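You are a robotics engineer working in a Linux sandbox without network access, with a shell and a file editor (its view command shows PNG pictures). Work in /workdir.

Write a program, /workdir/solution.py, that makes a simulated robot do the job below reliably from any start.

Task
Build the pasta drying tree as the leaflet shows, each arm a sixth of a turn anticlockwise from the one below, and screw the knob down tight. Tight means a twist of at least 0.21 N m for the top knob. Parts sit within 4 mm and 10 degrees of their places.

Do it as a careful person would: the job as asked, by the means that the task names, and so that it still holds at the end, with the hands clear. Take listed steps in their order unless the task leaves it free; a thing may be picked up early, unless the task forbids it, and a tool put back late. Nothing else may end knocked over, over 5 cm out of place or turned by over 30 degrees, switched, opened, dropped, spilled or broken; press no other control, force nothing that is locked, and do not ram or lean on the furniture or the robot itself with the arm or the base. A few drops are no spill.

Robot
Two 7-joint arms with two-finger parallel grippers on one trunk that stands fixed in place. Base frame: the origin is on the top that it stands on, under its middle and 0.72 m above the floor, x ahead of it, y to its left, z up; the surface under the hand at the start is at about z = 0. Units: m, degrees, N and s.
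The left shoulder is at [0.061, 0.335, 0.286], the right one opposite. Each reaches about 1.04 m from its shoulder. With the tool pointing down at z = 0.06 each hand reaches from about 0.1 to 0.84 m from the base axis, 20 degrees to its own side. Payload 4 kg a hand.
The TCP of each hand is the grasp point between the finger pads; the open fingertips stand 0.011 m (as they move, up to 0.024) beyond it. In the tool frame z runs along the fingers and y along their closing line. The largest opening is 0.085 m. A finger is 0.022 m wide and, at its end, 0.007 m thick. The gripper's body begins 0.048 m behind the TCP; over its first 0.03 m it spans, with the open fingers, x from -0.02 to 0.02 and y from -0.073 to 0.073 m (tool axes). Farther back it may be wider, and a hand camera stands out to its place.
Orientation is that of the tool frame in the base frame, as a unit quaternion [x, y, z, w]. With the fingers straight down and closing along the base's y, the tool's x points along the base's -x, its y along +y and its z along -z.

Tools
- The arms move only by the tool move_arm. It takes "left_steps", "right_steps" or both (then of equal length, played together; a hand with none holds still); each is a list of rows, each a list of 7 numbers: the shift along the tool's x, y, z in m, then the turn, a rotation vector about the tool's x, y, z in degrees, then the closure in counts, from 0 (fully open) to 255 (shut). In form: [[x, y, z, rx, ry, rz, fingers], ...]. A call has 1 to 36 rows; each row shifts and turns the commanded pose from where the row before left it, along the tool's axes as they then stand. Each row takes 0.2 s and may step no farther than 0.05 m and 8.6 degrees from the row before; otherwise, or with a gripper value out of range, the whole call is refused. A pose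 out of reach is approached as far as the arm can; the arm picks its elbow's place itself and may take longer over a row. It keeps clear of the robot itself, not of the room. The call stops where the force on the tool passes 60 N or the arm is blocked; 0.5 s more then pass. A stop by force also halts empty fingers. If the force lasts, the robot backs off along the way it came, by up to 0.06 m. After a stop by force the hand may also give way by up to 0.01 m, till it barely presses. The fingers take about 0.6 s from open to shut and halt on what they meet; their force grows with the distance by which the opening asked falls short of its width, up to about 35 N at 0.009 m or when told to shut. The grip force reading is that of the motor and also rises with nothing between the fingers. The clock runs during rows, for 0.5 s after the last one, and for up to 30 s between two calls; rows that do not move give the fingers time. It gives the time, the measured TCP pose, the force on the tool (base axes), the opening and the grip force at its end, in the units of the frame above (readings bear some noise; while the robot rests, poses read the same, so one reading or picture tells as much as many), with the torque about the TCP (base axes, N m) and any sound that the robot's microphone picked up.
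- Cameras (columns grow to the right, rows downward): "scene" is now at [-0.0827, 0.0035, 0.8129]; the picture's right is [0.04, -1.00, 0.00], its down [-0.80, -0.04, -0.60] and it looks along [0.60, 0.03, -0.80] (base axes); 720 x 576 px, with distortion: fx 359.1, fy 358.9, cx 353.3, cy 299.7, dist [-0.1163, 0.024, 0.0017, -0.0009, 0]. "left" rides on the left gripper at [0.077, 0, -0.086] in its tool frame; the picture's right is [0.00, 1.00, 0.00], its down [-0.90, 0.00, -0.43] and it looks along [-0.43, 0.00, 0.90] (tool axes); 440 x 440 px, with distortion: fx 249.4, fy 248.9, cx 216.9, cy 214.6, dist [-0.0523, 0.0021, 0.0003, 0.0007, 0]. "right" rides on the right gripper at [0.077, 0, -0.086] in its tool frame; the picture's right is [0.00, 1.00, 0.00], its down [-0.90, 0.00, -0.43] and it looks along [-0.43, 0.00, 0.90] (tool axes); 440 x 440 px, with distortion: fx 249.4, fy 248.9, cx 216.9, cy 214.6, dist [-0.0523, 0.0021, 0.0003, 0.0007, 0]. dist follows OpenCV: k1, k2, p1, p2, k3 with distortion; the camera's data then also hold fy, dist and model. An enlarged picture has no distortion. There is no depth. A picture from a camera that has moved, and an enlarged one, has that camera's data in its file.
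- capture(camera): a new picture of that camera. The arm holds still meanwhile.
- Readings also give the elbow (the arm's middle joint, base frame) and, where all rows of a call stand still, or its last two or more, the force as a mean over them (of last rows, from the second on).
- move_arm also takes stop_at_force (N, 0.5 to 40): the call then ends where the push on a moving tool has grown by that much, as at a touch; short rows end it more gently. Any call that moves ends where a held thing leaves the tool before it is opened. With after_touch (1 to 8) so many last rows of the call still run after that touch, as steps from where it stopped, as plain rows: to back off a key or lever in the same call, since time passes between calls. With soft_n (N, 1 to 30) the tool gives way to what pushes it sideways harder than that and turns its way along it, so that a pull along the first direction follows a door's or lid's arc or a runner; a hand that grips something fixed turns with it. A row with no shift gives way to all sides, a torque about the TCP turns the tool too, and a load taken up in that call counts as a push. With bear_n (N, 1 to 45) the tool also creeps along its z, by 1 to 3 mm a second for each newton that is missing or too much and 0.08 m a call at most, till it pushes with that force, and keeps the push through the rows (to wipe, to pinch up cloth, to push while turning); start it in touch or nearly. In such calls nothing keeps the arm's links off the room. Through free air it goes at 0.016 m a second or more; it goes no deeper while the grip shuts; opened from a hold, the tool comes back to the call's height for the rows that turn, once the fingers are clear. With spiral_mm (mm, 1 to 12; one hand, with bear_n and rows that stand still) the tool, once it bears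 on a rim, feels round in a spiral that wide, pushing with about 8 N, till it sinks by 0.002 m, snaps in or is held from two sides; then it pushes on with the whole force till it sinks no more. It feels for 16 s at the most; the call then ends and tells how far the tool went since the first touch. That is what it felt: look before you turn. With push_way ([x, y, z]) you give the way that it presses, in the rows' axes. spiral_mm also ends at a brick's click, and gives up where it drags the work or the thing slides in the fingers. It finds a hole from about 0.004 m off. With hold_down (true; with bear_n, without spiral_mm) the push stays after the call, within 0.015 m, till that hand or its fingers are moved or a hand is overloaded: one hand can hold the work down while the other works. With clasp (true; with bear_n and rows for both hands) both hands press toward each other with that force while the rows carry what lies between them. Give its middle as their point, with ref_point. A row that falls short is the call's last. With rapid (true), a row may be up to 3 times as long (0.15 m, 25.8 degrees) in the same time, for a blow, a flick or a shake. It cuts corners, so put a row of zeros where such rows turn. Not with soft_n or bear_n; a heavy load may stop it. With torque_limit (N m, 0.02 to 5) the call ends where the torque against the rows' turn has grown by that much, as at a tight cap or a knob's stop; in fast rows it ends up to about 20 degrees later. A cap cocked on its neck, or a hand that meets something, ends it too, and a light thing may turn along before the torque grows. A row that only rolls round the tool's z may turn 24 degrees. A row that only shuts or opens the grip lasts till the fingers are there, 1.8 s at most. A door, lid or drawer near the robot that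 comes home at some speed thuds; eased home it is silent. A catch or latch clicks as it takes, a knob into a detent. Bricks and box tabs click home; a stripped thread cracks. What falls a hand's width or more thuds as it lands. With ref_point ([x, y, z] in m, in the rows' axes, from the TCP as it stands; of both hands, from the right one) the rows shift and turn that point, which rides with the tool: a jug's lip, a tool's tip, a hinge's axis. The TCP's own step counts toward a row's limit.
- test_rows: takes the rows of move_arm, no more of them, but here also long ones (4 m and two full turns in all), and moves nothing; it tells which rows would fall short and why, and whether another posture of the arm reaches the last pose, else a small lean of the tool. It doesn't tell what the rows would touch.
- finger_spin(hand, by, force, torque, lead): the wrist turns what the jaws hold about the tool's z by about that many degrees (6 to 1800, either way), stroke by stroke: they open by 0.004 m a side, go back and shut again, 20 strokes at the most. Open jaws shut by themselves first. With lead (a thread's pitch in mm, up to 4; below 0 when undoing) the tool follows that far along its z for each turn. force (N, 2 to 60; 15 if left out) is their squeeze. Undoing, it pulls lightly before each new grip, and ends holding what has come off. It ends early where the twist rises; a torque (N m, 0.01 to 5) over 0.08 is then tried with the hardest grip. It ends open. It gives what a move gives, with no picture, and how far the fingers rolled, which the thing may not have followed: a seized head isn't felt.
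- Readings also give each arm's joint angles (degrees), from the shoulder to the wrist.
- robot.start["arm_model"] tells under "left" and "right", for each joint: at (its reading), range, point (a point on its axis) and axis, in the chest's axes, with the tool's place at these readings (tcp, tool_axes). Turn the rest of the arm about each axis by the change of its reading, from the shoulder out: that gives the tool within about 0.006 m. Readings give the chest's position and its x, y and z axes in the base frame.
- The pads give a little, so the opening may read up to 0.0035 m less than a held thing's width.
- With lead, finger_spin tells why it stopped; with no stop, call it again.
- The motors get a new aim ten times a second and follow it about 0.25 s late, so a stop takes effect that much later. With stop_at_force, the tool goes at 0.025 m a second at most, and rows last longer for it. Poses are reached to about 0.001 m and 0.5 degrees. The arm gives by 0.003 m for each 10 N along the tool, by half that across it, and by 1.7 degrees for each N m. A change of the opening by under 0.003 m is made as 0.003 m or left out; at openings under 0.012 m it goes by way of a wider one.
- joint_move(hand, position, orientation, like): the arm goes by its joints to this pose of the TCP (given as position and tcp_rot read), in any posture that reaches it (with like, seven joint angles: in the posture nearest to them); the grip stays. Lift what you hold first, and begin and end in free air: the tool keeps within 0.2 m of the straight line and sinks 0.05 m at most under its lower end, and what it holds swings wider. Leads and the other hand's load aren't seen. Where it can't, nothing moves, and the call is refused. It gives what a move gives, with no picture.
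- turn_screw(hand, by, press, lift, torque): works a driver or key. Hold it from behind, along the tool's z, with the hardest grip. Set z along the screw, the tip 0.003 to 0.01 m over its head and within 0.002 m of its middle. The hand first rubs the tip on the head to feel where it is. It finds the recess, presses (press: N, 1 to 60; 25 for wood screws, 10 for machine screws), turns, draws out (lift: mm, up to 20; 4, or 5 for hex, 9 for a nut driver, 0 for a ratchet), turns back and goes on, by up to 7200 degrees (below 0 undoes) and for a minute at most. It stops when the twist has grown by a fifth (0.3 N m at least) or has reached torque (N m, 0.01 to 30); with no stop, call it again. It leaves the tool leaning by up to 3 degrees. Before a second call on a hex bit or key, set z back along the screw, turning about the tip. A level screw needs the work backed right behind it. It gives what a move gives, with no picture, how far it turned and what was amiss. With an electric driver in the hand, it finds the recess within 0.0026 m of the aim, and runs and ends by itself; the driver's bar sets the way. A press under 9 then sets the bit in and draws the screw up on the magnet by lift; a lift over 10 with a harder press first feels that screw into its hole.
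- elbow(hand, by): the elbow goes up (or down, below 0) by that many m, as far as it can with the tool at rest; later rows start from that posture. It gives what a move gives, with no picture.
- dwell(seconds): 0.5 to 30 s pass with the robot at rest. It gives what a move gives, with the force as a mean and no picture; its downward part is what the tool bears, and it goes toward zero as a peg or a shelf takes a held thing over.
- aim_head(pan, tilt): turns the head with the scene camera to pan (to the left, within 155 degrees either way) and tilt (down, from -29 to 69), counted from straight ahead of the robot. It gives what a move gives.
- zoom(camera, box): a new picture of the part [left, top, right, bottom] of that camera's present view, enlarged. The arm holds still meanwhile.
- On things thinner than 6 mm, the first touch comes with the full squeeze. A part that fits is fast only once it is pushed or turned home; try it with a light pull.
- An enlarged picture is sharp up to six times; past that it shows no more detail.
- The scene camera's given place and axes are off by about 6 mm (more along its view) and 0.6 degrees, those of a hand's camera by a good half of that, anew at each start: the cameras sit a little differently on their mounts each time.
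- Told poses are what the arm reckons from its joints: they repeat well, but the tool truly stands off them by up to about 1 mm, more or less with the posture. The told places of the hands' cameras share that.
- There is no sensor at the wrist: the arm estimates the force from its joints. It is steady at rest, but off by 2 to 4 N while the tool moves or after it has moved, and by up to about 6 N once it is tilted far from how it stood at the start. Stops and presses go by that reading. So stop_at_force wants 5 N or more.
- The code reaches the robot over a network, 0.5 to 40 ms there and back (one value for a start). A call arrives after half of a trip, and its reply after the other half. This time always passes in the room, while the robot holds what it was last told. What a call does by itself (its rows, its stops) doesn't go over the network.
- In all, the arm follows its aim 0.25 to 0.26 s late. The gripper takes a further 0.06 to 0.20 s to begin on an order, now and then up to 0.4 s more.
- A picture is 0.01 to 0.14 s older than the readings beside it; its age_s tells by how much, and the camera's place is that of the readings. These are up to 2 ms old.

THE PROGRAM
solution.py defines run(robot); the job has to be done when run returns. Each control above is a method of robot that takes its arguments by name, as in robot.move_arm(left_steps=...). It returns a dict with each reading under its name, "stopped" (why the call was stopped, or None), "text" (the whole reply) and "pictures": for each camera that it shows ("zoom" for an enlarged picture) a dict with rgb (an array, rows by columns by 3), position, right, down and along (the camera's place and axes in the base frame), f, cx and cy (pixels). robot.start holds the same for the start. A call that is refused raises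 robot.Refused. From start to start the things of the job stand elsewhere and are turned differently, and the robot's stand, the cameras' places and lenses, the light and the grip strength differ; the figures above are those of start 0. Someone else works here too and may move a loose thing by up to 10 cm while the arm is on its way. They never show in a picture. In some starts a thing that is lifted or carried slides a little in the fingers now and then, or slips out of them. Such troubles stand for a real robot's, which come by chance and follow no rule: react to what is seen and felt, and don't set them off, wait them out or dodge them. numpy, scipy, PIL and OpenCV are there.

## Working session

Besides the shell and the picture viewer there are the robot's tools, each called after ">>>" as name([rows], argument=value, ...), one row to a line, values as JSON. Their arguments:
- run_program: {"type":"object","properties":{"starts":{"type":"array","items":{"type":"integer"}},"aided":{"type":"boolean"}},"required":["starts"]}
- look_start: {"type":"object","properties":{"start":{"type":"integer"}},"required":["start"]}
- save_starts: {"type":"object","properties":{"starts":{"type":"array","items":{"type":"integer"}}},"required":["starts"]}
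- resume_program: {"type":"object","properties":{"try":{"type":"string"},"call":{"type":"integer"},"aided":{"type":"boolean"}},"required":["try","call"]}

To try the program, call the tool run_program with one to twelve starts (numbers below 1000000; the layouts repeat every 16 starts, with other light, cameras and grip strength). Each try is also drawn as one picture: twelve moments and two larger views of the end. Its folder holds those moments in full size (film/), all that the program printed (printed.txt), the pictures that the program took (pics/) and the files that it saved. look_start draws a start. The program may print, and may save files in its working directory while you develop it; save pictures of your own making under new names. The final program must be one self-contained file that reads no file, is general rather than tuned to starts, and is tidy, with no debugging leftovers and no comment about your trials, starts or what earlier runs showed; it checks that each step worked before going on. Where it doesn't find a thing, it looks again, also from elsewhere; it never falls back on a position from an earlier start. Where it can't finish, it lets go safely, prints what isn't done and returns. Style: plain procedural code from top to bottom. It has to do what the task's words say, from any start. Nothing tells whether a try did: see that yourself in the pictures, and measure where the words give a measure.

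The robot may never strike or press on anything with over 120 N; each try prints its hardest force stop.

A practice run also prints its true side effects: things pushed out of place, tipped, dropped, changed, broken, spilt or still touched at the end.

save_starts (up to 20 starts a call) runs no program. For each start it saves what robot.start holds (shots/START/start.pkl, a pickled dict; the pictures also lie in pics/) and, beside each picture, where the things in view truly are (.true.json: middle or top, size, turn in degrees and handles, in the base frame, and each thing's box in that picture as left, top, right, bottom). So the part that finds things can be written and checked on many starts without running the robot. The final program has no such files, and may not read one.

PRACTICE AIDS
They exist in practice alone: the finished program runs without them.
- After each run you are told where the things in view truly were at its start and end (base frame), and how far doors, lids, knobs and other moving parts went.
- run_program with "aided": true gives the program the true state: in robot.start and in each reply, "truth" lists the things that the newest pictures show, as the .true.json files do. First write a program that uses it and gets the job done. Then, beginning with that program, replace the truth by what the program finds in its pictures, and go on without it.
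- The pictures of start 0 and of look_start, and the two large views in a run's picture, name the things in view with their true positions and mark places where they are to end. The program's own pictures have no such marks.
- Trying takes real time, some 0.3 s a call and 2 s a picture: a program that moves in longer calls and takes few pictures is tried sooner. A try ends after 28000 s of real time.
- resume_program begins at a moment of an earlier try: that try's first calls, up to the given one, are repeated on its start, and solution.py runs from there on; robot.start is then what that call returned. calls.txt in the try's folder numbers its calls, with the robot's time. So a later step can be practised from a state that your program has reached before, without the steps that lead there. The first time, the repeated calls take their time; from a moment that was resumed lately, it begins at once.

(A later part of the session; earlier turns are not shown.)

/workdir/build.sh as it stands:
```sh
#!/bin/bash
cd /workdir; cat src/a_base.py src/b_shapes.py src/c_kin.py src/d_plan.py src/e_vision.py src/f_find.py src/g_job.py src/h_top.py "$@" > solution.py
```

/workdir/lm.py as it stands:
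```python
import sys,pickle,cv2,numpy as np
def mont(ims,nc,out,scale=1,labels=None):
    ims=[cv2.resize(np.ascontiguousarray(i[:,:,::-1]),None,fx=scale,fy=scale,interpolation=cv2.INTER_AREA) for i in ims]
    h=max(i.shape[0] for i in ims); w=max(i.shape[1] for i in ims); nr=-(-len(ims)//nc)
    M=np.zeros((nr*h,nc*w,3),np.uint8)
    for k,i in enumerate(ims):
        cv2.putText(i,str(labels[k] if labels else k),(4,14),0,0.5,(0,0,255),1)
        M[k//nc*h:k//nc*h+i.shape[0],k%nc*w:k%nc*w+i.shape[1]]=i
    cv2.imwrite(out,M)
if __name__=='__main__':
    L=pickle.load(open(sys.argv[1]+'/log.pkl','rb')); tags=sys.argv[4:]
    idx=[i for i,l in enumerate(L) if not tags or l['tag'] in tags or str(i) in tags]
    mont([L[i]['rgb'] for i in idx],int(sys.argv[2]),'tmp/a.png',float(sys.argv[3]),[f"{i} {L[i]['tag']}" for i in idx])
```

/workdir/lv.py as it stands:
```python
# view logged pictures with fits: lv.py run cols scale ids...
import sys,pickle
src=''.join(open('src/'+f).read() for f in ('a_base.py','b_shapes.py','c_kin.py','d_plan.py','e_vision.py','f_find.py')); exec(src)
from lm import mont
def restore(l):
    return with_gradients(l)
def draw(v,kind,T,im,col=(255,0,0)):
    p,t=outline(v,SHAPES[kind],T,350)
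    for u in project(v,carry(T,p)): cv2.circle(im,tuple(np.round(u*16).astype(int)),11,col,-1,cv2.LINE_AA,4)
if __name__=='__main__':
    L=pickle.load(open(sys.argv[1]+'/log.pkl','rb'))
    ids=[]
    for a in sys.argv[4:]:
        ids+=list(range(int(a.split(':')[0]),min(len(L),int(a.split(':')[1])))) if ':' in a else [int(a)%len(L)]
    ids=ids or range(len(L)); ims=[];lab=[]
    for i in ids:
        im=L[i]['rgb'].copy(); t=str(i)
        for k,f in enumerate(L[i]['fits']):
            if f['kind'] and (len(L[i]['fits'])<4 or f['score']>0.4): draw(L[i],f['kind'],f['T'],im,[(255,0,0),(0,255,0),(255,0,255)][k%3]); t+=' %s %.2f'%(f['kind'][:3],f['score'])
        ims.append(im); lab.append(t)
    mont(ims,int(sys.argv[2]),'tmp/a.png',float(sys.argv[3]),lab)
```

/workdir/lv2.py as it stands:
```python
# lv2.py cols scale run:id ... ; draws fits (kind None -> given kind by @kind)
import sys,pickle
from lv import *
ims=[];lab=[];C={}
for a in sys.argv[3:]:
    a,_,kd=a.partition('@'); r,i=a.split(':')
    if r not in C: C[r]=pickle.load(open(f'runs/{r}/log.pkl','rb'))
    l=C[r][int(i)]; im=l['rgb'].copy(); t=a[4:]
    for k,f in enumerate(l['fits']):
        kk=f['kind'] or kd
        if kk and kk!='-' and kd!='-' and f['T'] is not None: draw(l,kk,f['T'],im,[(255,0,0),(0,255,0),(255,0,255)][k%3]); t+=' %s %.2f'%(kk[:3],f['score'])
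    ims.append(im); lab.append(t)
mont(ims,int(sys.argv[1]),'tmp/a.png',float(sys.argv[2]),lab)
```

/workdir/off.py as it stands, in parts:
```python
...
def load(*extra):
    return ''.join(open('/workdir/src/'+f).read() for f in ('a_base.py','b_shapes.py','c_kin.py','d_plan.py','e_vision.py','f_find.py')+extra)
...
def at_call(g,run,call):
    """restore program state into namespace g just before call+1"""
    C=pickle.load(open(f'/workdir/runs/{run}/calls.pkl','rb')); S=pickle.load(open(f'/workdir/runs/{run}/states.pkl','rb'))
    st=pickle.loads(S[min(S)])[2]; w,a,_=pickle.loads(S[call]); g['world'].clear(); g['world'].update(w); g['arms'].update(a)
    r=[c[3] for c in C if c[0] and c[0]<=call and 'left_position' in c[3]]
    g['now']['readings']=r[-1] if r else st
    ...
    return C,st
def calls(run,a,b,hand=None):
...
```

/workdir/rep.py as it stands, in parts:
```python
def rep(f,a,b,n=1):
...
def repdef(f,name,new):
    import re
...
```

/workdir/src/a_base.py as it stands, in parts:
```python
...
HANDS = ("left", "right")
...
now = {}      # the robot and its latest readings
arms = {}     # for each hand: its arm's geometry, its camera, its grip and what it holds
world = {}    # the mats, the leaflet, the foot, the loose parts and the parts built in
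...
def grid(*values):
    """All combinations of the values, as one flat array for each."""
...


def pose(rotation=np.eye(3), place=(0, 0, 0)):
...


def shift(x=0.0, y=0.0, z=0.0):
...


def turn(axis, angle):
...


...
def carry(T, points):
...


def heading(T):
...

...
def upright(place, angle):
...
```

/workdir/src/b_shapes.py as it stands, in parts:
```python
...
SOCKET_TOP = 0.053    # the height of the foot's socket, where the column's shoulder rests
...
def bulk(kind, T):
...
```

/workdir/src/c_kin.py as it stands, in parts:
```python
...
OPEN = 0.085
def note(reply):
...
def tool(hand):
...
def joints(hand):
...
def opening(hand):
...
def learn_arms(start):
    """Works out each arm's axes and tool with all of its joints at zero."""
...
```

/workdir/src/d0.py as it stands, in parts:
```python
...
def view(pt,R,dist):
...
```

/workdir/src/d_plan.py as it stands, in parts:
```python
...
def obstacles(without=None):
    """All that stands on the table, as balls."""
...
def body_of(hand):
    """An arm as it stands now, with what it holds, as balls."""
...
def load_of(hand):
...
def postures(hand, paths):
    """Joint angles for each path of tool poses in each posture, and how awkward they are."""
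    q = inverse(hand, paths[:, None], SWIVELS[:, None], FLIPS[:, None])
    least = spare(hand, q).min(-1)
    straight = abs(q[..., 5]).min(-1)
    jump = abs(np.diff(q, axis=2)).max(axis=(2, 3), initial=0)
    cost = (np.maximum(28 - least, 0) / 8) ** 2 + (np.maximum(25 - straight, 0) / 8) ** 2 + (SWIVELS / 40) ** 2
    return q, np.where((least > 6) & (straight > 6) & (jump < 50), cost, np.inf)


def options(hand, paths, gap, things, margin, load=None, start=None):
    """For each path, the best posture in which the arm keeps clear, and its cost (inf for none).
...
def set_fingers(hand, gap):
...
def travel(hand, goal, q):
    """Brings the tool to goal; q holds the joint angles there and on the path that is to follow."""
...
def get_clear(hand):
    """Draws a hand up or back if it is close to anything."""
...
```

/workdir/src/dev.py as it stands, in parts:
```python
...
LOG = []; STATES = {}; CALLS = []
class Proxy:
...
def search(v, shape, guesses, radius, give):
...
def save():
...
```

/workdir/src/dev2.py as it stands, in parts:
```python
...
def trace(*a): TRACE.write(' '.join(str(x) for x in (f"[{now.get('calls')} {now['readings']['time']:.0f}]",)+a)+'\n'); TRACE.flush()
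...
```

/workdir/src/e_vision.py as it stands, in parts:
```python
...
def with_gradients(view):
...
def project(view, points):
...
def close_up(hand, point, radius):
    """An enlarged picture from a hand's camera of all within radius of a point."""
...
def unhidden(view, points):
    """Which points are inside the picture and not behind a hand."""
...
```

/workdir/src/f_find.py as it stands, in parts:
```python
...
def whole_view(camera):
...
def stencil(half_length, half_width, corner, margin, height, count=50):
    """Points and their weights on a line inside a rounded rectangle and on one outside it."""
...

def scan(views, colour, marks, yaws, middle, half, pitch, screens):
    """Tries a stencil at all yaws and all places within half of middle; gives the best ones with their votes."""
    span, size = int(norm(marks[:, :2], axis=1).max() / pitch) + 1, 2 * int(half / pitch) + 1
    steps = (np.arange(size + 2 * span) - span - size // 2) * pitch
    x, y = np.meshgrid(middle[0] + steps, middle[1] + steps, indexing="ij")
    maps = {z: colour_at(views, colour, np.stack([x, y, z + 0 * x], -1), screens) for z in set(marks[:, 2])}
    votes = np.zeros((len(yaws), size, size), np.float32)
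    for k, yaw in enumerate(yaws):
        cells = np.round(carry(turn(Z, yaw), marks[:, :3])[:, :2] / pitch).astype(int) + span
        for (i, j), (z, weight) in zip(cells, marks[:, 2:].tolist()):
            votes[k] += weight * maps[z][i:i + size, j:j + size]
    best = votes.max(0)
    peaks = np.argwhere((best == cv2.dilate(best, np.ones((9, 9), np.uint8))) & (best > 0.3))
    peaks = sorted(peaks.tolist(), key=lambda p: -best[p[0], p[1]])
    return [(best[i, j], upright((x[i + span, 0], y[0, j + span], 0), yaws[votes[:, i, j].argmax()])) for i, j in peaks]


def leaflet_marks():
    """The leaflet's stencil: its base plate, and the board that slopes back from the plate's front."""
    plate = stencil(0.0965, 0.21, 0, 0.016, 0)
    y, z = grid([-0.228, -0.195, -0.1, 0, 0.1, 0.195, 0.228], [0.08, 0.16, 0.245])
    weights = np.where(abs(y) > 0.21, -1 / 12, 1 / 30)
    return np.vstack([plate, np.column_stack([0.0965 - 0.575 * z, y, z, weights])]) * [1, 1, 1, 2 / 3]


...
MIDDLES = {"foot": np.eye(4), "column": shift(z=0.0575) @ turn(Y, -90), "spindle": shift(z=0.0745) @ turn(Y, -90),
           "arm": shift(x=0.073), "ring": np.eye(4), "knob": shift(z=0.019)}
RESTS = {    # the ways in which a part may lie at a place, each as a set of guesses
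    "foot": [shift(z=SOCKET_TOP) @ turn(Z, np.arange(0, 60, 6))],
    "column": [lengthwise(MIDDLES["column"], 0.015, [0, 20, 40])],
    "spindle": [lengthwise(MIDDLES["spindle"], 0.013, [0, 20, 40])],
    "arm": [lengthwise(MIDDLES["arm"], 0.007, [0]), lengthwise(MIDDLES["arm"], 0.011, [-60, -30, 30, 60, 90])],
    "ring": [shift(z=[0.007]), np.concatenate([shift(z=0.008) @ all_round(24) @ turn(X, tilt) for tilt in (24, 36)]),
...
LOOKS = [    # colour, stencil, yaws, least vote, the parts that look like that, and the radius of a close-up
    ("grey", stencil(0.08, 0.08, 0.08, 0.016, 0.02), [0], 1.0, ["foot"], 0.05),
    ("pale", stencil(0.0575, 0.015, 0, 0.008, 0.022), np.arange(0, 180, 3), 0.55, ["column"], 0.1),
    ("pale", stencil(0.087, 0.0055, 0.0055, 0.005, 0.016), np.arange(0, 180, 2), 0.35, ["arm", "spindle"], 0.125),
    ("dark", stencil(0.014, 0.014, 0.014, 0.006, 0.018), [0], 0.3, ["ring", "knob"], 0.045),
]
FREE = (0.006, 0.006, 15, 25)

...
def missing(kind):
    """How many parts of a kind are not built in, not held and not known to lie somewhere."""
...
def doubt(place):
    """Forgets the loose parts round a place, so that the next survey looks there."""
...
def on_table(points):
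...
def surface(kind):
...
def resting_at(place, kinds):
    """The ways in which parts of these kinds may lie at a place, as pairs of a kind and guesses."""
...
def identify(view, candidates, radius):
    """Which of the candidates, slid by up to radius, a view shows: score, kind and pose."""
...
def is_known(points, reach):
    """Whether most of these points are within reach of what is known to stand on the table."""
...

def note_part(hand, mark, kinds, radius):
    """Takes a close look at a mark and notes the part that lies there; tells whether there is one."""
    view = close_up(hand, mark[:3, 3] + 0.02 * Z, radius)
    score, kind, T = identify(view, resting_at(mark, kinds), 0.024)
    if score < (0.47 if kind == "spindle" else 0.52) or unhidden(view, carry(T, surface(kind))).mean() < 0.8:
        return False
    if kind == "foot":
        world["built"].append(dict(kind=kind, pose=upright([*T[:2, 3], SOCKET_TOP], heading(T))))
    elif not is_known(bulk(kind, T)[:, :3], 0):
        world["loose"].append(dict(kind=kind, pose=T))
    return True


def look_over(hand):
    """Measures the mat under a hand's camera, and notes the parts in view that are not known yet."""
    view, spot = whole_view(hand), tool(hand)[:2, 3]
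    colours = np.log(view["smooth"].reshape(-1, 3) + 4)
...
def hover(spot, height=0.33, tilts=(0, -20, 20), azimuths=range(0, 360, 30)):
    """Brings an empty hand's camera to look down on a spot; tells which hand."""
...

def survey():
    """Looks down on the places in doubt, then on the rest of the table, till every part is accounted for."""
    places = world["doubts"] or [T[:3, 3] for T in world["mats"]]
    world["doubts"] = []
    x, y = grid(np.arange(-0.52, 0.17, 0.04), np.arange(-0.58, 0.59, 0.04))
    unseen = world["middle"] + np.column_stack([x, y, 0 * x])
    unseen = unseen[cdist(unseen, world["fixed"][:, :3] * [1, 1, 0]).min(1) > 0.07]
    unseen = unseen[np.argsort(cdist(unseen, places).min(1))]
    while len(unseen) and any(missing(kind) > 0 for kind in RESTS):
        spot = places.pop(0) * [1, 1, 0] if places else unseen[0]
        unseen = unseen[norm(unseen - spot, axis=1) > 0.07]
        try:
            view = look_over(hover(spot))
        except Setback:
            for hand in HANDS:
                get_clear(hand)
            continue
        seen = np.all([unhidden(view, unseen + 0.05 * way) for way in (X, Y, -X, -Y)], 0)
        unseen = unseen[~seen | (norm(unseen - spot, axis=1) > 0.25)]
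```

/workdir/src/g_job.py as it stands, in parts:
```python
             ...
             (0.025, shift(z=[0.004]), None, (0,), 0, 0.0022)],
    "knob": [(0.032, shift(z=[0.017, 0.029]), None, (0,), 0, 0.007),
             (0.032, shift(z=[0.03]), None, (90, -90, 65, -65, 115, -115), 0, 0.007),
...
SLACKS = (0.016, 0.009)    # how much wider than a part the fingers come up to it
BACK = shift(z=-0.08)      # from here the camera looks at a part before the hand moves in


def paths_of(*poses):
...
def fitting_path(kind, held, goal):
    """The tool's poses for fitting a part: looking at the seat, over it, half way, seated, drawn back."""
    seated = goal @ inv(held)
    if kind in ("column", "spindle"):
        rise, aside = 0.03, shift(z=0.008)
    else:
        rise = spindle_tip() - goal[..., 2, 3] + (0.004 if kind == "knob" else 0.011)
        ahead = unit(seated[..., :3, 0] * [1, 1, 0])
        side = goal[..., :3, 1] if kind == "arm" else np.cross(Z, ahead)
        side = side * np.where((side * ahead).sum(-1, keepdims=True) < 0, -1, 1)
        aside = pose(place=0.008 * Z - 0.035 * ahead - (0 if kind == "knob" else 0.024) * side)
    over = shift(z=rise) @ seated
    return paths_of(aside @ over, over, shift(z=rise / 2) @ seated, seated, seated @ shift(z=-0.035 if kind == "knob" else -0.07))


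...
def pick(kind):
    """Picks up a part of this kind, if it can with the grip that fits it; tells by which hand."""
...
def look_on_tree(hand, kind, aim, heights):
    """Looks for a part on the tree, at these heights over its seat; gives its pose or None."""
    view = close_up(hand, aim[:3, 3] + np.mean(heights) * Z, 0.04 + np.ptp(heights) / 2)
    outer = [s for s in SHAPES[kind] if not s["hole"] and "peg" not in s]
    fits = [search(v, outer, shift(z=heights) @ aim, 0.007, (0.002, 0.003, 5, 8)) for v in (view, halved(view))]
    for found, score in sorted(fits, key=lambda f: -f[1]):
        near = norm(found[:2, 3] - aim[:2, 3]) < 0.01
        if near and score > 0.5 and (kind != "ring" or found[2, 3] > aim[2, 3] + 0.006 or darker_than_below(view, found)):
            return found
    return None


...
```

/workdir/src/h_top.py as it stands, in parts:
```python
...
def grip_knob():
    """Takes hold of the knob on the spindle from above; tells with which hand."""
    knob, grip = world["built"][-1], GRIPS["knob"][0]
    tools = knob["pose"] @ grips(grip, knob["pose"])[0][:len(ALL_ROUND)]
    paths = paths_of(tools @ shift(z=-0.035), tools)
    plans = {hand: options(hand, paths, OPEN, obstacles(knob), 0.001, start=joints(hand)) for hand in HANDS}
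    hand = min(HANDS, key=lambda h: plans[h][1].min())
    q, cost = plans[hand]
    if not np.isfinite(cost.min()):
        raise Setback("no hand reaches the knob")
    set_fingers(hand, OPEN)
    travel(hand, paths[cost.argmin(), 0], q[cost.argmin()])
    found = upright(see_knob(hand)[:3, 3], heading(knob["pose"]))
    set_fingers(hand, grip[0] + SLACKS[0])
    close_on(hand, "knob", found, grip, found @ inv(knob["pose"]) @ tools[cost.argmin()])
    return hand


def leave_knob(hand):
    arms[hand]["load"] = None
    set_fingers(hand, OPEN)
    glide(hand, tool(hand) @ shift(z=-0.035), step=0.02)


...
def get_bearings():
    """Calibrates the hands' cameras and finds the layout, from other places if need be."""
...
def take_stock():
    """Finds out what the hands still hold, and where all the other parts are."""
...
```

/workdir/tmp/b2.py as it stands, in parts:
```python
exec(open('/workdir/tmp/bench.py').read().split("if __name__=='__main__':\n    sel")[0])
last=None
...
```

```bash
cd /workdir && f(){ echo "--- $1 $2"; grep -B$3 -A$4 -m1 "$2" runs/019_start$1/trace.txt | cut -c1-130; }; f 36 '!!' 1 6; f 37 '!!' 1 5; f 37 'no clear way' 4 2; grep -E 'ring|hover|!!' runs/019_start38/trace.txt | grep -E 'identify|hover|!!' | cut -c1-90 | head -40;  f 45 'not where' 1 4; f 45 'within reach' 6 6; grep 'identify.* arm' runs/019_start44/trace.txt | awk '$5>=0.52' | tail -7
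```

```text
--- 36 !!
[247 351] identify #67 0.70 arm [ 566.  -288.5   15. ] lean 0.0 head 175.9
[252 357] !! close_on the fingers did not close on the arm
[254 361] hover right [ 0.47 -0.28  0.  ]
[256 361] identify #69 0.75 arm [ 559.7 -374.1   15. ] lean 0.0 head 175.9
[257 361] identify #70 0.71 arm [ 573.  -248.4   15. ] lean 0.0 head 164.1
[258 361] identify #71 0.74 arm [ 383.1 -318.6   15. ] lean 0.0 head -4.0
[258 361] survey done
[265 379] identify #72 0.79 arm [ 574.1 -248.3   15. ] lean 0.0 head 164.1
--- 37 !!
[234 352] identify #66 0.00 None 
[234 352] !! pick the arm is not where it was
[236 357] hover right [ 0.46 -0.26  0.  ]
[238 357] identify #68 0.74 arm [ 385.2 -304.8   15. ] lean 0.0 head -0.2
[239 357] identify #69 0.74 arm [ 564.6 -348.    15. ] lean 0.0 head -179.8
[240 357] identify #70 0.80 arm [ 517.6 -249.7   15. ] lean 0.0 head -180.0
[240 357] survey done
--- 37 no clear way
[308 472] look_on_tree #79 ring 0.77 [ 0.  -0.1  1.3] lean 4.1 head 1.5
[308 472] add_next_part === 10 ring cpu 53
[311 478] identify #80 0.74 arm [ 565.1 -348.4   15. ] lean 0.2 head 179.8
[314 482] close_on right arm grip 1 gap 0.0100 toolz [ 0.  0. -1.] F [0.5, -0.7, 0.7]
[318 488] !! travel no clear way for the arm
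[319 498] survey done
[329 518] check_load #81 right 0.77 [98.5 -0.5 19.9] lean 179.5 head 179.8
[13 6] hover left [0.49 0.27 0.  ]
[22 6] identify #17 0.82 ring [597.9 196.2  15. ] lean 0.0 head -1.6
[23 6] identify #18 0.75 ring [463.5 399.6  15. ] lean 0.0 head 19.7
[26 6] identify #21 0.37 ring [344.6 316.3  12.8] lean 34.8 head 169.0
[28 6] identify #23 0.50 ring [678.7 388.1  14.3] lean 61.0 head 82.6
[30 28] hover right [ 0.45 -0.35  0.  ]
[39 28] identify #32 0.34 ring [ 579.2 -223.4   13.6] lean 101.6 head 0.2
[42 28] identify #35 0.26 ring [ 274.4 -458.4   13.8] lean 45.4 head -6.8
[44 47] hover left [ 0.47 -0.04  0.  ]
[48 47] identify #39 0.71 ring [328.1 147.4   7. ] lean 0.0 head -4.8
[49 47] identify #40 0.36 ring [ 604.  -309.5   20.6] lean 32.4 head -150.8
[51 47] identify #42 0.33 ring [ 595.6 -155.2   11.5] lean 24.2 head -114.7
[54 55] hover right [ 0.39 -0.22  0.  ]
[57 55] identify #46 0.39 ring [ 578.4 -221.3   12.9] lean 94.0 head 179.6
[62 64] hover left [0.35 0.22 0.  ]
[66 64] identify #53 0.31 ring [394.1 554.7  13.1] lean 83.9 head 84.0
[71 72] hover right [ 0.63 -0.54  0.  ]
[73 72] identify #58 0.34 ring [ 642.1 -469.4    7. ] lean 0.0 head 11.7
[75 72] identify #60 0.42 ring [ 680.4 -614.2   13.1] lean 37.4 head -167.9
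[77 72] identify #62 0.51 ring [ 384.4 -633.5   14.2] lean 123.9 head 168.8
[79 80] hover right [ 0.27 -0.54  0.  ]
[81 80] identify #64 0.42 ring [-124.9 -568.5   12.6] lean 89.3 head 6.9
[83 80] identify #66 0.31 ring [-123.7 -337.2   12.5] lean 31.3 head -25.0
[84 80] identify #67 0.43 ring [ -95.8 -617.7   13.7] lean 44.2 head -93.4
[88 90] hover right [ 0.19 -0.3   0.  ]
[94 90] identify #74 0.26 ring [ 333.6 -468.4   21.7] lean 43.8 head -18.2
[96 97] hover left [0.63 0.5  0.  ]
[98 97] identify #76 0.71 ring [588.5 419.8  11.6] lean 24.6 head 171.5
[100 97] identify #78 0.32 ring [686.9 554.3  14. ] lean 49.3 head -164.5
[105 106] hover left [0.35 0.5  0.  ]
[107 106] identify #83 0.25 ring [-28.9 566.6  13.2] lean 37.7 head -63.6
[109 106] identify #85 0.49 ring [586.  418.9  12.5] lean 31.7 head 158.8
[111 106] identify #87 0.37 ring [458.7 404.1  20.8] lean 34.2 head 20.2
[113 115] hover right [0.15 0.26 0.  ]
[124 128] hover left [ 0.03 -0.1   0.  ]
[126 128] identify #96 0.85 ring [330.9 322.1  12.5] lean 31.8 head 57.8
[134 140] hover right [ 0.03 -0.5   0.  ]
[138 140] identify #104 0.47 ring [ 335.9 -653.5   12.6] lean 91.3 head 145.6
[140 140] identify #106 0.29 ring [ 327.8 -477.5   17.4] lean 21.0 head -138.8
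[143 150] hover left [0.07 0.46 0.  ]
--- 45 not where
[262 384] identify #93 0.28 ring [443.3 -41.7  12.8] lean 34.2 head 168.4
[262 384] !! pick the ring is not where it was
[264 388] hover right [ 0.44 -0.05  0.  ]
[266 388] identify #95 0.73 arm [ 282.1 -127.3   15.7] lean 1.5 head -3.2
[267 388] identify #96 0.31 knob [247.8 309.9  38. ] lean 82.2 head 109.7
[268 388] identify #97 0.41 knob [ 429.5 -117.7   12.3] lean 79.6 head -96.0
--- 45 within reach
[438 625] check_load #181 right 0.79 [11.9  2.4 18.7] lean 128.0 head -170.1
[448 649] check_load #182 right 0.78 [12.   2.1 18.5] lean 128.1 head -170.3
[448 649] sight_seat #182 arm tip 0.59 moved [-0.6 -0.5  0. ] lean 0.0 head 0.0 aim -0.6
[452 654] lower right rest 1.0 gap 0.0276 F [-2.1, 0.9, 2.9] 
[455 657] look_on_tree #183 arm 0.74 [0.4 0.1 2.1] lean 4.1 head -0.5
[455 657] add_next_part === 11 arm cpu 144
[455 657] !! pick no ring is within reach
[462 672] hover left [-0.    0.27  0.  ]
[464 672] identify #185 0.42 knob [434.7 243.   12.2] lean 78.1 head -173.3
[465 672] identify #186 0.31 knob [313.  299.3  37.7] lean 78.6 head -168.8
[466 672] identify #187 0.00 None 
[467 672] identify #188 0.30 knob [384.9 270.9   4. ] lean 18.6 head -46.8
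[468 672] identify #189 0.31 knob [339.4 461.3  21.8] lean 84.9 head -81.9
[721 1119] identify #346 0.62 arm [729.7 542.1  15.2] lean 72.7 head 90.4
[878 1387] identify #451 0.54 arm [  13.7 -130.1   14.5] lean 96.7 head -4.1
[903 1428] identify #465 0.53 arm [ 259.1 -177.4   14.2] lean 44.1 head -175.8
[910 1437] identify #469 0.52 arm [  25.7 -189.9   14. ] lean 89.4 head 7.7
[955 1514] identify #500 0.52 arm [ 125.5 -180.8   15.3] lean 69.8 head 99.5
[1071 1706] identify #582 0.56 arm [ 162.5 -178.3   15.3] lean 101.4 head 6.2
[1412 2316] identify #796 0.55 arm [ 151.  -178.7   14.5] lean 96.7 head 6.9
```

```bash
cd /workdir && grep -E 'identify.*(knob|ring)' runs/019_start38/trace.txt | awk '$5>=0.5' | cut -c1-80 | head -14; grep -E 'identify.*(ring)' runs/019_start45/trace.txt | awk '$5>=0.52' | cut -c1-80 | head -12; python3 lv2.py 4 0.75 019_start38:8 019_start38:21 019_start38:96 019_start38:62 019_start44:346 019_start44:582 019_start39:146@ring 019_start45:93
```

```text
[22 6] identify #17 0.82 ring [597.9 196.2  15. ] lean 0.0 head -1.6
[23 6] identify #18 0.75 ring [463.5 399.6  15. ] lean 0.0 head 19.7
[28 6] identify #23 0.50 ring [678.7 388.1  14.3] lean 61.0 head 82.6
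[40 28] identify #33 0.50 knob [ 387.9 -641.5   12.2] lean 78.4 head -91.8
[48 47] identify #39 0.71 ring [328.1 147.4   7. ] lean 0.0 head -4.8
[64 64] identify #51 0.65 knob [356.8 326.2  12.5] lean 82.1 head -84.7
[77 72] identify #62 0.51 ring [ 384.4 -633.5   14.2] lean 123.9 head 168.8
[98 97] identify #76 0.71 ring [588.5 419.8  11.6] lean 24.6 head 171.5
[115 115] identify #89 0.70 knob [357.5 325.9  12.5] lean 82.3 head -81.2
[126 128] identify #96 0.85 ring [330.9 322.1  12.5] lean 31.8 head 57.8
[216 259] identify #125 0.73 ring [328.1 147.    7. ] lean 0.0 head -8.4
[256 321] identify #133 0.89 ring [598.3 194.3  15. ] lean 0.0 head -17.6
[312 418] identify #142 0.72 ring [463.7 397.5  15. ] lean 0.0 head 27.6
[368 508] identify #151 0.71 ring [588.8 419.3  11.3] lean 23.1 head -164.6
[22 7] identify #17 0.77 ring [253. 619.  15.] lean 0.0 head -134.2
[23 7] identify #18 0.87 ring [ 91.2 629.6  15. ] lean 0.0 head 151.7
[24 7] identify #19 0.71 ring [125.6 399.5   7. ] lean 0.0 head -4.5
[26 7] identify #21 0.58 ring [376.3 616.4  13.3] lean 38.9 head 107.8
[50 49] identify #41 0.54 ring [ -0.8 272.9  12.5] lean 90.2 head -176.6
[76 80] identify #59 0.66 ring [126.2 398.4   7. ] lean 0.0 head 13.6
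[77 80] identify #60 0.59 ring [444.9 -47.8  13.8] lean 45.2 head 0.7
[140 175] identify #73 0.70 ring [125.  398.5   7. ] lean 0.0 head -9.3
[213 300] identify #85 0.80 ring [252.5 619.2  15. ] lean 0.0 head 6.3
[334 466] identify #144 0.81 ring [ 92.4 629.5  15. ] lean 0.0 head -22.3
[335 466] identify #145 0.80 ring [372.7 686.2  12.4] lean 30.6 head 114.9
[369 512] identify #167 0.72 ring [ 92.  629.5  15. ] lean 0.0 head -1.2
```

View /workdir/tmp/a.png

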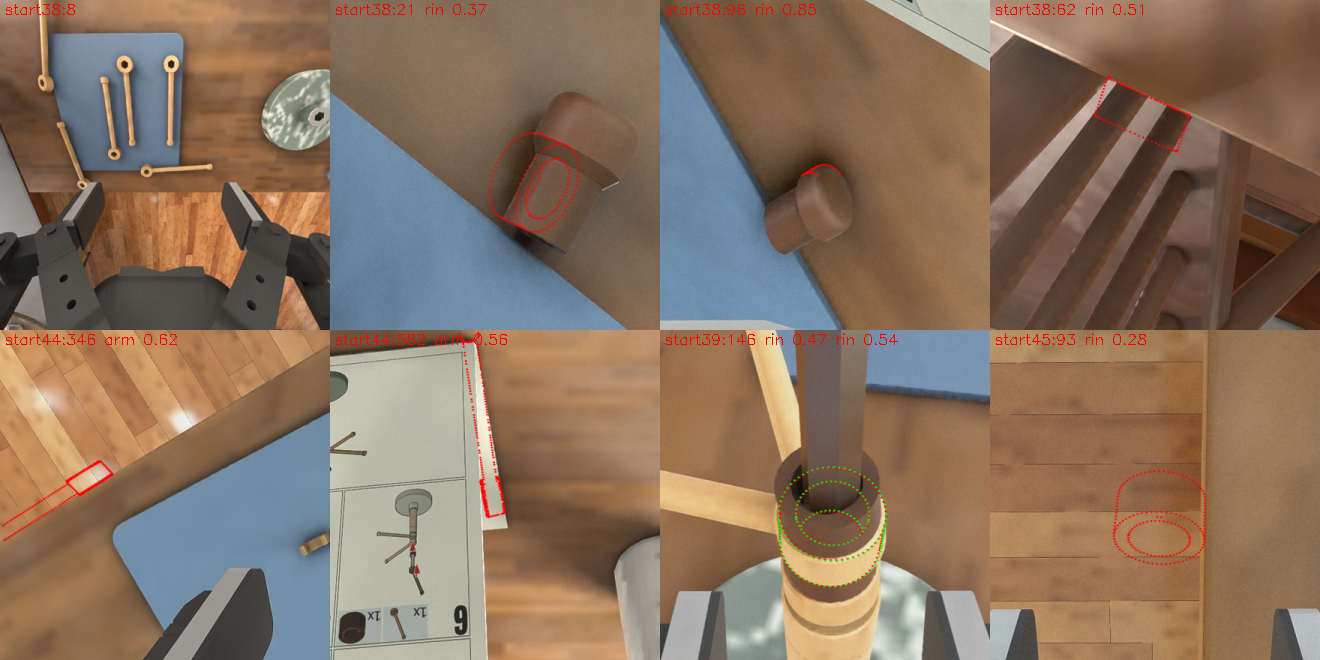

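```bash
cd /workdir && cat > tmp/q1.py <<'EOF'
import sys,re; sys.path.insert(0,'/workdir')
from off import *
exec(load('g_job.py','h_top.py'))
from lm import mont
np.set_printoptions(precision=3,suppress=True,linewidth=200)
ims=[]
for run,tgt in (('019_start38',[(.632,.263),(.589,.42),(.338,.324)]),('019_start45',[(.372,.687),(.377,.616)])):
    L=pickle.load(open(f'runs/{run}/log.pkl','rb'))
    for i,l in enumerate(L[:100]):
        if l['hand'] and l['f']<300 and 'cands' not in l and l['call']>12:
            at_call(globals(),run,l['call']); v=with_gradients(l)
            screens = np.vstack([world["fixed"]] + [body_of(h) for h in HANDS])
            colour, marks, yaws, least, kinds, radius=LOOKS[3]
            R=scan([v],colour,marks,yaws,tool(l['hand'])[:2,3],.4,.0025,screens)
            out=[]
            for t in tgt:
                if unhidden(v,np.array([[*t,.015]]))[0]:
                    m=[(k,round(float(vo),2),bool(is_known(carry(T,marks[marks[:,3]>0,:3]),.006))) for k,(vo,T) in enumerate(R) if norm(T[:2,3]-t)<.02]
                    out.append((t,m))
                    if t==tgt[0] and len(ims)<8:
                        u=project(v,np.array([[*t,.015]]))[0].astype(int); u=np.clip(u,40,400); ims.append(cv2.resize(l['rgb'][u[1]-40:u[1]+40,u[0]-40:u[0]+40],(240,240),interpolation=cv2.INTER_CUBIC))
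            if out: print(run[-2:],i,len(R),out)
mont(ims,4,'tmp/a.png',1.0,['']*len(ims))
EOF
python3 tmp/q1.py
```

```text
38 9 88 [((0.632, 0.263), [(19, 0.55, False)]), ((0.589, 0.42), [(29, 0.5, False)]), ((0.338, 0.324), [(47, 0.42, False)])]
38 36 77 [((0.589, 0.42), []), ((0.338, 0.324), [(30, 0.52, False)])]
38 50 78 [((0.632, 0.263), [(17, 0.54, False)]), ((0.589, 0.42), [(35, 0.45, False)]), ((0.338, 0.324), [(31, 0.47, False)])]
38 75 87 [((0.589, 0.42), [(2, 0.62, False), (26, 0.51, False)])]
38 82 77 [((0.589, 0.42), [(13, 0.57, True)]), ((0.338, 0.324), [(1, 0.75, True)])]
38 88 37 [((0.338, 0.324), [(7, 0.57, True)])]
38 95 49 [((0.589, 0.42), [])]
45 9 70 [((0.372, 0.687), [(13, 0.56, False)]), ((0.377, 0.616), [(6, 0.65, False)])]
45 52 74 [((0.372, 0.687), [(20, 0.5, False)]), ((0.377, 0.616), [(17, 0.53, True)])]
45 58 64 [((0.377, 0.616), [(10, 0.58, False)])]
45 94 85 [((0.372, 0.687), []), ((0.377, 0.616), [])]
```

View /workdir/tmp/a.png

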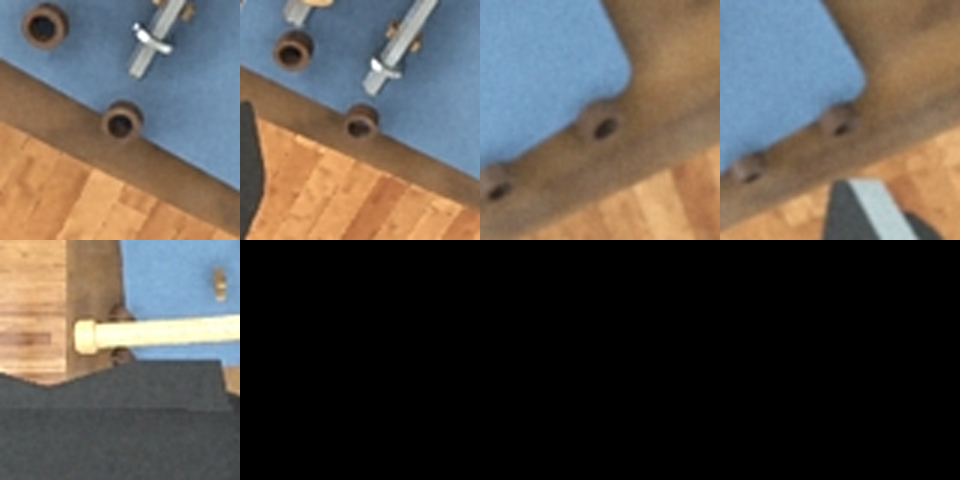

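```bash
cd /workdir && cat > tmp/mk_dark.py <<'EOF'
import sys,re; sys.path.insert(0,'/workdir')
from off import *
exec(load('g_job.py','h_top.py'))
cases=[]
for run in sorted(glob.glob('runs/018*')+glob.glob('runs/019*')):
    run=run[5:]; n=int(run.split('start')[1])%16
    tr={}
    for fn in glob.glob(f'shots/{n}/pics/*.true.json'):
        for t in json.load(open(fn))['things']: tr[tuple(np.round(t['centre'],2))]=t
    dark=[t['centre'][:2] for t in tr.values() if 'ring' in t['name'] or 'knob' in t['name']]
    L=pickle.load(open(f'runs/{run}/log.pkl','rb'))
    first=int(re.search(r'\[(\d+) \d+\] survey done',open(f'runs/{run}/trace.txt').read())[1])
    for l in L:
        for f in l['fits']:
            if 'cands' in l and l['call']<=first and f['kind']=='ring' and f['score']>.68 and min(norm(np.array(dark)-f['T'][:2,3],axis=1))>.03: dark.append(f['T'][:2,3])
    for i,l in enumerate(L):
        if l['hand'] and l['f']<300 and 'cands' not in l and 12<l['call']<=first:
            at_call(globals(),run,l['call']+1)
            cases.append(dict(run=run,i=i,l={k:l[k] for k in l if k!='fits'},dark=np.array(dark),world=dict(world),spot=tool(l['hand'])[:2,3],screens=np.vstack([world["fixed"]] + [body_of(h) for h in HANDS])))
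pickle.dump(cases,open('tmp/dark.pkl','wb')); print(len(cases))
EOF
python3 tmp/mk_dark.py; cat > tmp/b_dark.py <<'EOF'
import sys,re; sys.path.insert(0,'/workdir')
from off import *
exec(load('g_job.py','h_top.py'))
cases=pickle.load(open('tmp/dark.pkl','rb'))
old=colour_map
def mk(length,scale,mix=0,ndir=8):
    def cm(view,colour):
        red, green, blue = np.moveaxis(np.log(view["smooth"] + 4), 2, 0)
        warmth = red - blue
        warmth -= np.median(np.append(warmth[warmth > 0.3], 0.6)) - 0.6
        r=int(length/2*view['f']/view['pose'][2,3]); green=np.ascontiguousarray(green); res=[]
        for a in np.arange(ndir)*np.pi/ndir:
            k=np.zeros((2*r+1,)*2,np.uint8); d=np.round(r*np.array([np.cos(a),np.sin(a)])).astype(int)
            cv2.line(k,tuple((r-d).tolist()),tuple((r+d).tolist()),1); res.append(cv2.morphologyEx(green,cv2.MORPH_CLOSE,k))
        d=(np.min(res,0)-green)/scale
        return (1-mix)*np.clip(d,0,1)*np.clip((warmth - 0.05) / 0.2, 0, 1)+mix*old(view,colour)
    return cm
def bench(name,marks):
    ranks=[];votes=[];fv=[]
    for c in cases:
        world.update(c['world']); v=with_gradients(c['l'])
        R=scan([v],'dark',marks,[0],c['spot'],.4,.0025,c['screens']); nf=0; got={}
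        for vo,T in R:
            pts=carry(T,marks[marks[:,3]>0,:3])
            if not(on_table(pts).all() and unhidden(v,pts).all()): continue
            d=norm(c['dark']-T[:2,3],axis=1)
            if d.min()<.022: got.setdefault(d.argmin(),(nf,vo,d.min()))
            elif d.min()>.03 and not is_known(pts,.006): nf+=1; fv.append(vo)
        for k,p in enumerate(c['dark']):
            if norm(p-c['spot'])<.3 and unhidden(v,np.array([*p,.015])+np.array([X,Y,-X,-Y])*.025).all():
                g=got.get(k,(99,0,0)); ranks.append(g[0]); votes.append(g[1:])
    ranks=np.array(ranks); votes=np.array(votes); fv=np.array(fv)
    print(name,len(ranks),'rank0',(ranks==0).sum(),'<=2',(ranks<=2).sum(),'<=4',(ranks<=4).sum(),'<=9',(ranks<=9).sum(),'none',(ranks==99).sum(),'votes',np.percentile(votes[:,0],[3,10,50]).round(2),'err',np.percentile(votes[:,1],[50,95]).round(3),'false/view',[round((fv>t).sum()/len(cases),1) for t in (.15,.2,.3,.4)],flush=True)
exec(load('g_job.py','h_top.py').split('def scan(')[1].split('def leaflet_marks')[0].join(['def scan(','']).replace('best > 0.3','best > 0.1'))
M=LOOKS[3][1]
if __name__=='__main__':
    bench('old',M)
    for ln,sc,mix in ((.06,.25,0),(.06,.4,0),(.08,.25,0),(.06,.15,0),(.06,.25,.3)):
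        colour_map=mk(ln,sc,mix); bench(str((ln,sc,mix)),M)
EOF
python3 tmp/b_dark.py | sed 's/np.float64//g'
```

```text
81
old 154 rank0 75 <=2 100 <=4 110 <=9 132 none 3 votes [0.34 0.47 0.65] err [0.007 0.018] false/view [(63.5), (51.4), (33.6), (20.8)]
(0.06, 0.25, 0) 154 rank0 135 <=2 147 <=4 151 <=9 151 none 3 votes [0.4  0.47 0.73] err [0.006 0.019] false/view [(22.4), (13.8), (5.1), (2.0)]
(0.06, 0.4, 0) 154 rank0 139 <=2 149 <=4 152 <=9 152 none 2 votes [0.24 0.38 0.65] err [0.005 0.018] false/view [(9.4), (4.4), (1.9), (0.7)]
(0.08, 0.25, 0) 154 rank0 126 <=2 145 <=4 147 <=9 151 none 3 votes [0.41 0.51 0.73] err [0.006 0.019] false/view [(29.6), (20.0), (8.6), (3.5)]
(0.06, 0.15, 0) 154 rank0 117 <=2 138 <=4 147 <=9 150 none 3 votes [0.46 0.57 0.78] err [0.006 0.018] false/view [(41.3), (29.8), (15.6), (7.8)]
(0.06, 0.25, 0.3) 154 rank0 135 <=2 145 <=4 150 <=9 151 none 2 votes [0.4  0.47 0.7 ] err [0.006 0.019] false/view [(35.2), (23.4), (8.4), (2.6)]
```

```bash
cd /workdir && cat > tmp/b2.py <<'EOF'
__name__='x'
exec(open('tmp/b_dark.py').read())
for ln,sc,nd in ((.05,.4,8),(.06,.55,8),(.06,.4,12),(.05,.55,12)):
    colour_map=mk(ln,sc,0,nd); bench(str((ln,sc,nd)),M)
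colour_map=mk(.06,.4,0,12)
bench('st1',stencil(.014,.014,.014,.008,.016))
bench('st2',stencil(.015,.015,.015,.007,.014))
EOF
python3 tmp/b2.py | sed 's/np.float64//g'
```

```text
(0.05, 0.4, 8) 154 rank0 141 <=2 151 <=4 151 <=9 152 none 2 votes [0.19 0.36 0.6 ] err [0.005 0.017] false/view [(6.2), (2.9), (1.5), (0.5)]
(0.06, 0.55, 8) 154 rank0 140 <=2 149 <=4 152 <=9 152 none 2 votes [0.17 0.3  0.55] err [0.005 0.017] false/view [(4.2), (2.3), (1.2), (0.3)]
(0.06, 0.4, 12) 154 rank0 140 <=2 148 <=4 152 <=9 152 none 2 votes [0.24 0.37 0.63] err [0.005 0.018] false/view [(7.1), (3.4), (1.8), (0.5)]
(0.05, 0.55, 12) 154 rank0 144 <=2 151 <=4 152 <=9 152 none 2 votes [0.15 0.27 0.5 ] err [0.005 0.016] false/view [(2.3), (1.7), (1.0), (0.2)]
st1 154 rank0 144 <=2 151 <=4 153 <=9 153 none 1 votes [0.39 0.47 0.8 ] err [0.003 0.018] false/view [(12.3), (6.6), (2.4), (1.8)]
st2 154 rank0 140 <=2 149 <=4 151 <=9 151 none 3 votes [0.22 0.4  0.72] err [0.004 0.018] false/view [(8.2), (3.9), (1.9), (0.9)]
```

```bash
cd /workdir && cat > tmp/q1.py <<'EOF'
import sys,re; sys.path.insert(0,'/workdir')
from off import *
exec(load('g_job.py','h_top.py'))
np.set_printoptions(precision=3,suppress=True,linewidth=200)
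L=pickle.load(open('runs/019_start38/log.pkl','rb')); l=L[96]; T=l['fits'][0]['T']
print(l['pose'][:3,3],[(h[0][:3,3],h[1]) for h in l['hands']],l['hand'],l['f'])
P=carry(T,surface('ring'))
for k in (0,1): print(unhidden(dict(l,hands=l['hands'][k:k+1]),P).mean())
print(carry(inv(l['hands'][0][0]),T[None,:3,3]))
EOF
python3 tmp/q1.py; python3 lv2.py 2 1 019_start38:95 019_start38:96@-
```

```text
[0.099 0.019 0.522] [(array([0.122, 0.058, 0.413]), 0.0853), (array([ 0.51, -0.17,  0.26]), 0.0853)] left 1414.1
0.14153439153439154
1.0
[[-0.449 -0.047  0.264]]
```

View /workdir/tmp/a.png

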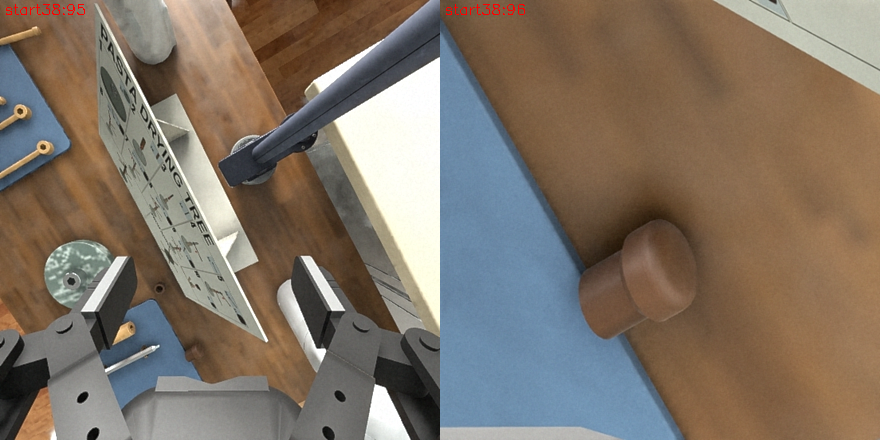

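```bash
cd /workdir && python3 - <<'EOF'
from rep import *
repdef('f_find.py','colour_map','''
def spot_depth(level, radius):
    """How much darker each pixel is than what lies within radius on both sides of it, along every line."""
    filled = []
    for way in np.round(radius * turn(Z, np.arange(0, 180, 15))[:, :2, 0]).astype(int):
        line = cv2.line(np.zeros((2 * radius + 1,) * 2, np.uint8), (radius - way).tolist(), (radius + way).tolist(), 1)
        filled.append(cv2.morphologyEx(level, cv2.MORPH_CLOSE, line))
    return np.min(filled, 0) - level


def colour_map(view, colour):
    """Up to 1, how blue or grey each pixel is, or how much paler or darker than what is round it."""
    red, green, blue = np.log(view["smooth"] + 4).transpose(2, 0, 1).copy()
    warmth = red - blue
    warmth -= np.median(np.append(warmth[warmth > 0.3], 0.6)) - 0.6    # the room's wood shows the light's cast
    scale = view["f"] / view["pose"][2, 3]
    if colour == "blue":
        return np.clip((-0.22 - warmth) / 0.1, -1, 1)
    if colour == "grey":
        return np.clip((0.26 - abs(warmth)) / 0.08, -1, 1)
    if colour == "dark":
        return np.clip(spot_depth(green, int(0.03 * scale)) / 0.4, 0, 1) * np.clip((warmth - 0.05) / 0.2, 0, 1)
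    around = np.log(cv2.medianBlur(view["rgb"][..., 1].copy(), 2 * int(0.04 * scale) + 1) + 4.0)
    return np.clip((green - around) / 0.25, 0, 1) * np.clip((warmth + 0.35) / 0.15, 0, 1)
''')
rep('f_find.py','stencil(0.014, 0.014, 0.014, 0.006, 0.018)','stencil(0.014, 0.014, 0.014, 0.008, 0.016)')
rep('f_find.py','''FREE = (0.006''','''SURE = {"foot": 0.55, "column": 0.58, "spindle": 0.49, "arm": 0.62, "ring": 0.6, "knob": 0.55}    # the least likeness
FREE = (0.006''')
repdef('f_find.py','note_part','''
def note_part(hand, mark, kinds, radius):
    """Takes a close look at a mark and notes the part that lies there; tells whether there is one."""
    view = close_up(hand, mark[:3, 3] + 0.02 * Z, radius)
    score, kind, T = identify(view, resting_at(mark, kinds), 0.024)
    if not kind or score < SURE[kind] - 0.15:
        return False
    if score < SURE[kind] or unhidden(view, carry(T, surface(kind))).mean() < 0.8:
        world["hints"].append((score - SURE[kind], kinds, mark[:3, 3]))
        return False
    if kind == "foot":
        world["built"].append(dict(kind=kind, pose=upright([*T[:2, 3], SOCKET_TOP], heading(T))))
    elif not is_known(bulk(kind, T)[:, :3], 0):
        world["loose"].append(dict(kind=kind, pose=T))
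    return True
''')
repdef('f_find.py','survey','''
def survey():
    """Looks down on the places in doubt, on what may be a part, then on the rest of the table, till all is found."""
    places, visited = world["doubts"] or [T[:3, 3] for T in world["mats"]], [np.full(3, np.inf)]
    world.update(doubts=[], hints=[])
    x, y = grid(np.arange(-0.52, 0.17, 0.04), np.arange(-0.58, 0.59, 0.04))
    unseen = world["middle"] + np.column_stack([x, y, 0 * x])
    unseen = unseen[cdist(unseen, world["fixed"][:, :3] * [1, 1, 0]).min(1) > 0.07]
    unseen = unseen[np.argsort(cdist(unseen, places).min(1) + np.maximum(-0.25 - unseen[:, 0] + world["middle"][0], 0))]
    while any(missing(kind) > 0 for kind in RESTS) and len(visited) < 30:
        hints = [place for _, kinds, place in sorted(world["hints"], key=lambda hint: -hint[0])
                 if any(missing(kind) > 0 for kind in kinds) and not is_known(place[None] + 0.015 * Z, 0.006)]
        spots = [spot * [1, 1, 0] for spot in places + hints + list(unseen)]
        spot = next((spot for spot in spots if norm(visited - spot, axis=1).min() > 0.06), None)
        if spot is None:
            break
        visited.append(spot)
        try:
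            view = look_over(hover(spot))
        except Setback:
            for hand in HANDS:
                get_clear(hand)
            continue
        seen = np.all([unhidden(view, unseen + 0.05 * way) for way in (X, Y, -X, -Y)], 0)
        unseen = unseen[~seen | (norm(unseen - spot, axis=1) > 0.25)]
''')
rep('g_job.py','''    fits = [search(v, outer, shift(z=heights) @ aim, 0.007, (0.002, 0.003, 5, 8)) for v in (view, halved(view))]
''','''    fits = [search(v, outer, shift(z=heights) @ aim, radius, (0.002, 0.003, 5, 8))
            for v in (view, halved(view)) for radius in (0.002, 0.007)]
''')
rep('d_plan.py','(least > 6) & (straight','(least > 2) & (straight')
rep('g_job.py','shift(z=[0.017, 0.029])','shift(z=[0.013, 0.02, 0.029])')
rep('g_job.py','''    return paths_of(aside @ over, over, shift(z=rise / 2) @ seated, seated, seated @ shift(z=-0.035 if kind == "knob" else -0.07))
''','''    drawn_back = seated @ (ABOVE_KNOB if kind == "knob" else shift(z=-0.07))
    return paths_of(aside @ over, over, shift(z=rise / 2) @ seated, seated, drawn_back)
''')
rep('g_job.py','''before the hand moves in
''','''before the hand moves in
ABOVE_KNOB = shift(z=-0.022)
''')
rep('h_top.py','tools @ shift(z=-0.035), tools','tools @ ABOVE_KNOB, tools')
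rep('h_top.py','tool(hand) @ shift(z=-0.035), step','tool(hand) @ ABOVE_KNOB, step')
EOF
cat > src/e9.py <<'EOF'

def things():
    T={}
    for cam in ('scene',*HANDS):
        whole_view(cam); t=now['truth']; t=t['things'] if isinstance(t,dict) else t
        for x in t: T[(x['name'],tuple(np.round(x['centre'],3)))]=x
    return T
NAME={'arm':'drying arm','ring':'spacer ring','knob':'top knob','column':'wooden column','spindle':'hex spindle'}
def run(robot):
    import random
    rnd=random.Random(int(robot.start['left_position'][0]*1e4))
    now['robot']=Proxy(robot); note(robot.start); learn_arms(robot.start)
    world.update(loose=[], built=[], misses=[], doubts=[], setbacks=0, tight=False)
    try:
        get_bearings(); take_stock()
        seen={}; seen.update(things())
        for it,kind in enumerate(['column','spindle','knob','arm','ring']*2+['arm','ring']*7):
            try:
                world['misses']=[]
                if not any(p['kind']==kind for p in world['loose']): continue
                hand=pick(kind); seen.update(things())
                x,y,z=rnd.uniform(-.15,.08),rnd.uniform(-.3,.3),rnd.choice([.12,.2,.3,.4])
                az=np.arange(0,360,20); T=tool(hand); c=(T@arms[hand]['load']['held']@MIDDLES[kind])[:3,3]
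                P=(pose(place=world['middle']*[1,1,0]+[x,y,z])@turn(Z,az)@pose(place=-c)@T)[:,None]
                q,cost=options(hand,P,opening(hand),obstacles(),.02,load_of(hand),joints(hand))
                if np.isfinite(cost.min()): travel(hand,P[cost.argmin(),0],q[cost.argmin()])
                c=(tool(hand)@arms[hand]['load']['held']@MIDDLES[kind])[:3,3]; seen.update(things())
                set_fingers(hand,OPEN); arms[hand]['load']=None; note(now['robot'].dwell(seconds=4))
                def fresh():
                    A=things(); return A,[np.array(k[1]) for k in A if k[0]==NAME[kind] and k[1][2]<.08 and all(norm(np.array(k[1])-o[1])>.004 for o in seen if o[0]==k[0])]
                A,new=fresh()
                if not new: hover(c*[1,1,0],.4); A,new=fresh()
                seen.update(A)
                if not new: trace('DROP',kind,(c-world['middle']).round(2),'LOST'); continue
                p=max(new,key=lambda p:norm(p-c)) if len(new)==1 else min(new,key=lambda p:norm(p-c))
                doubt(p); doubt(c); world['hints']=[]; 
                for s in [p]+([c] if norm((p-c)[:2])>.1 else []): look_over(hover(s*[1,1,0]))
                world['doubts']=[]
                d=min([norm((q['pose']@MIDDLES[kind])[:2,3]-p[:2]) for q in world['loose'] if q['kind']==kind],default=9)
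                trace('DROP',kind,(c-world['middle']).round(2),'moved %.2f'%norm((p-c)[:2]),len(new),'z',p[2],'found %.3f'%d,'#',len(LOG))
            except Setback as e:
                trace('FAIL',kind,e)
                for h in HANDS:
                    if arms[h]['load']: set_fingers(h,OPEN); arms[h]['load']=None
                    get_clear(h)
                world['hints']=[]
                for s in world['doubts'][:2]:
                    try: look_over(hover(s*[1,1,0]))
                    except Setback: pass
                world['doubts']=[]
    except Exception: print(traceback.format_exc()[-900:])
    finally: save()
EOF
./build.sh src/dev.py src/dev2.py src/e9.py && python3 -c "import solution" ; rm -f trace.txt; python3 - <<'EOF'
import pickle
for c in pickle.load(open('/workdir/runs/019_start44/calls.pkl','rb'))[:1]: print(c[3].keys().__len__())
EOF
grep -n "truth" src/e2.py src/e3.py src/e5.py | head -3
```

```text
25
```

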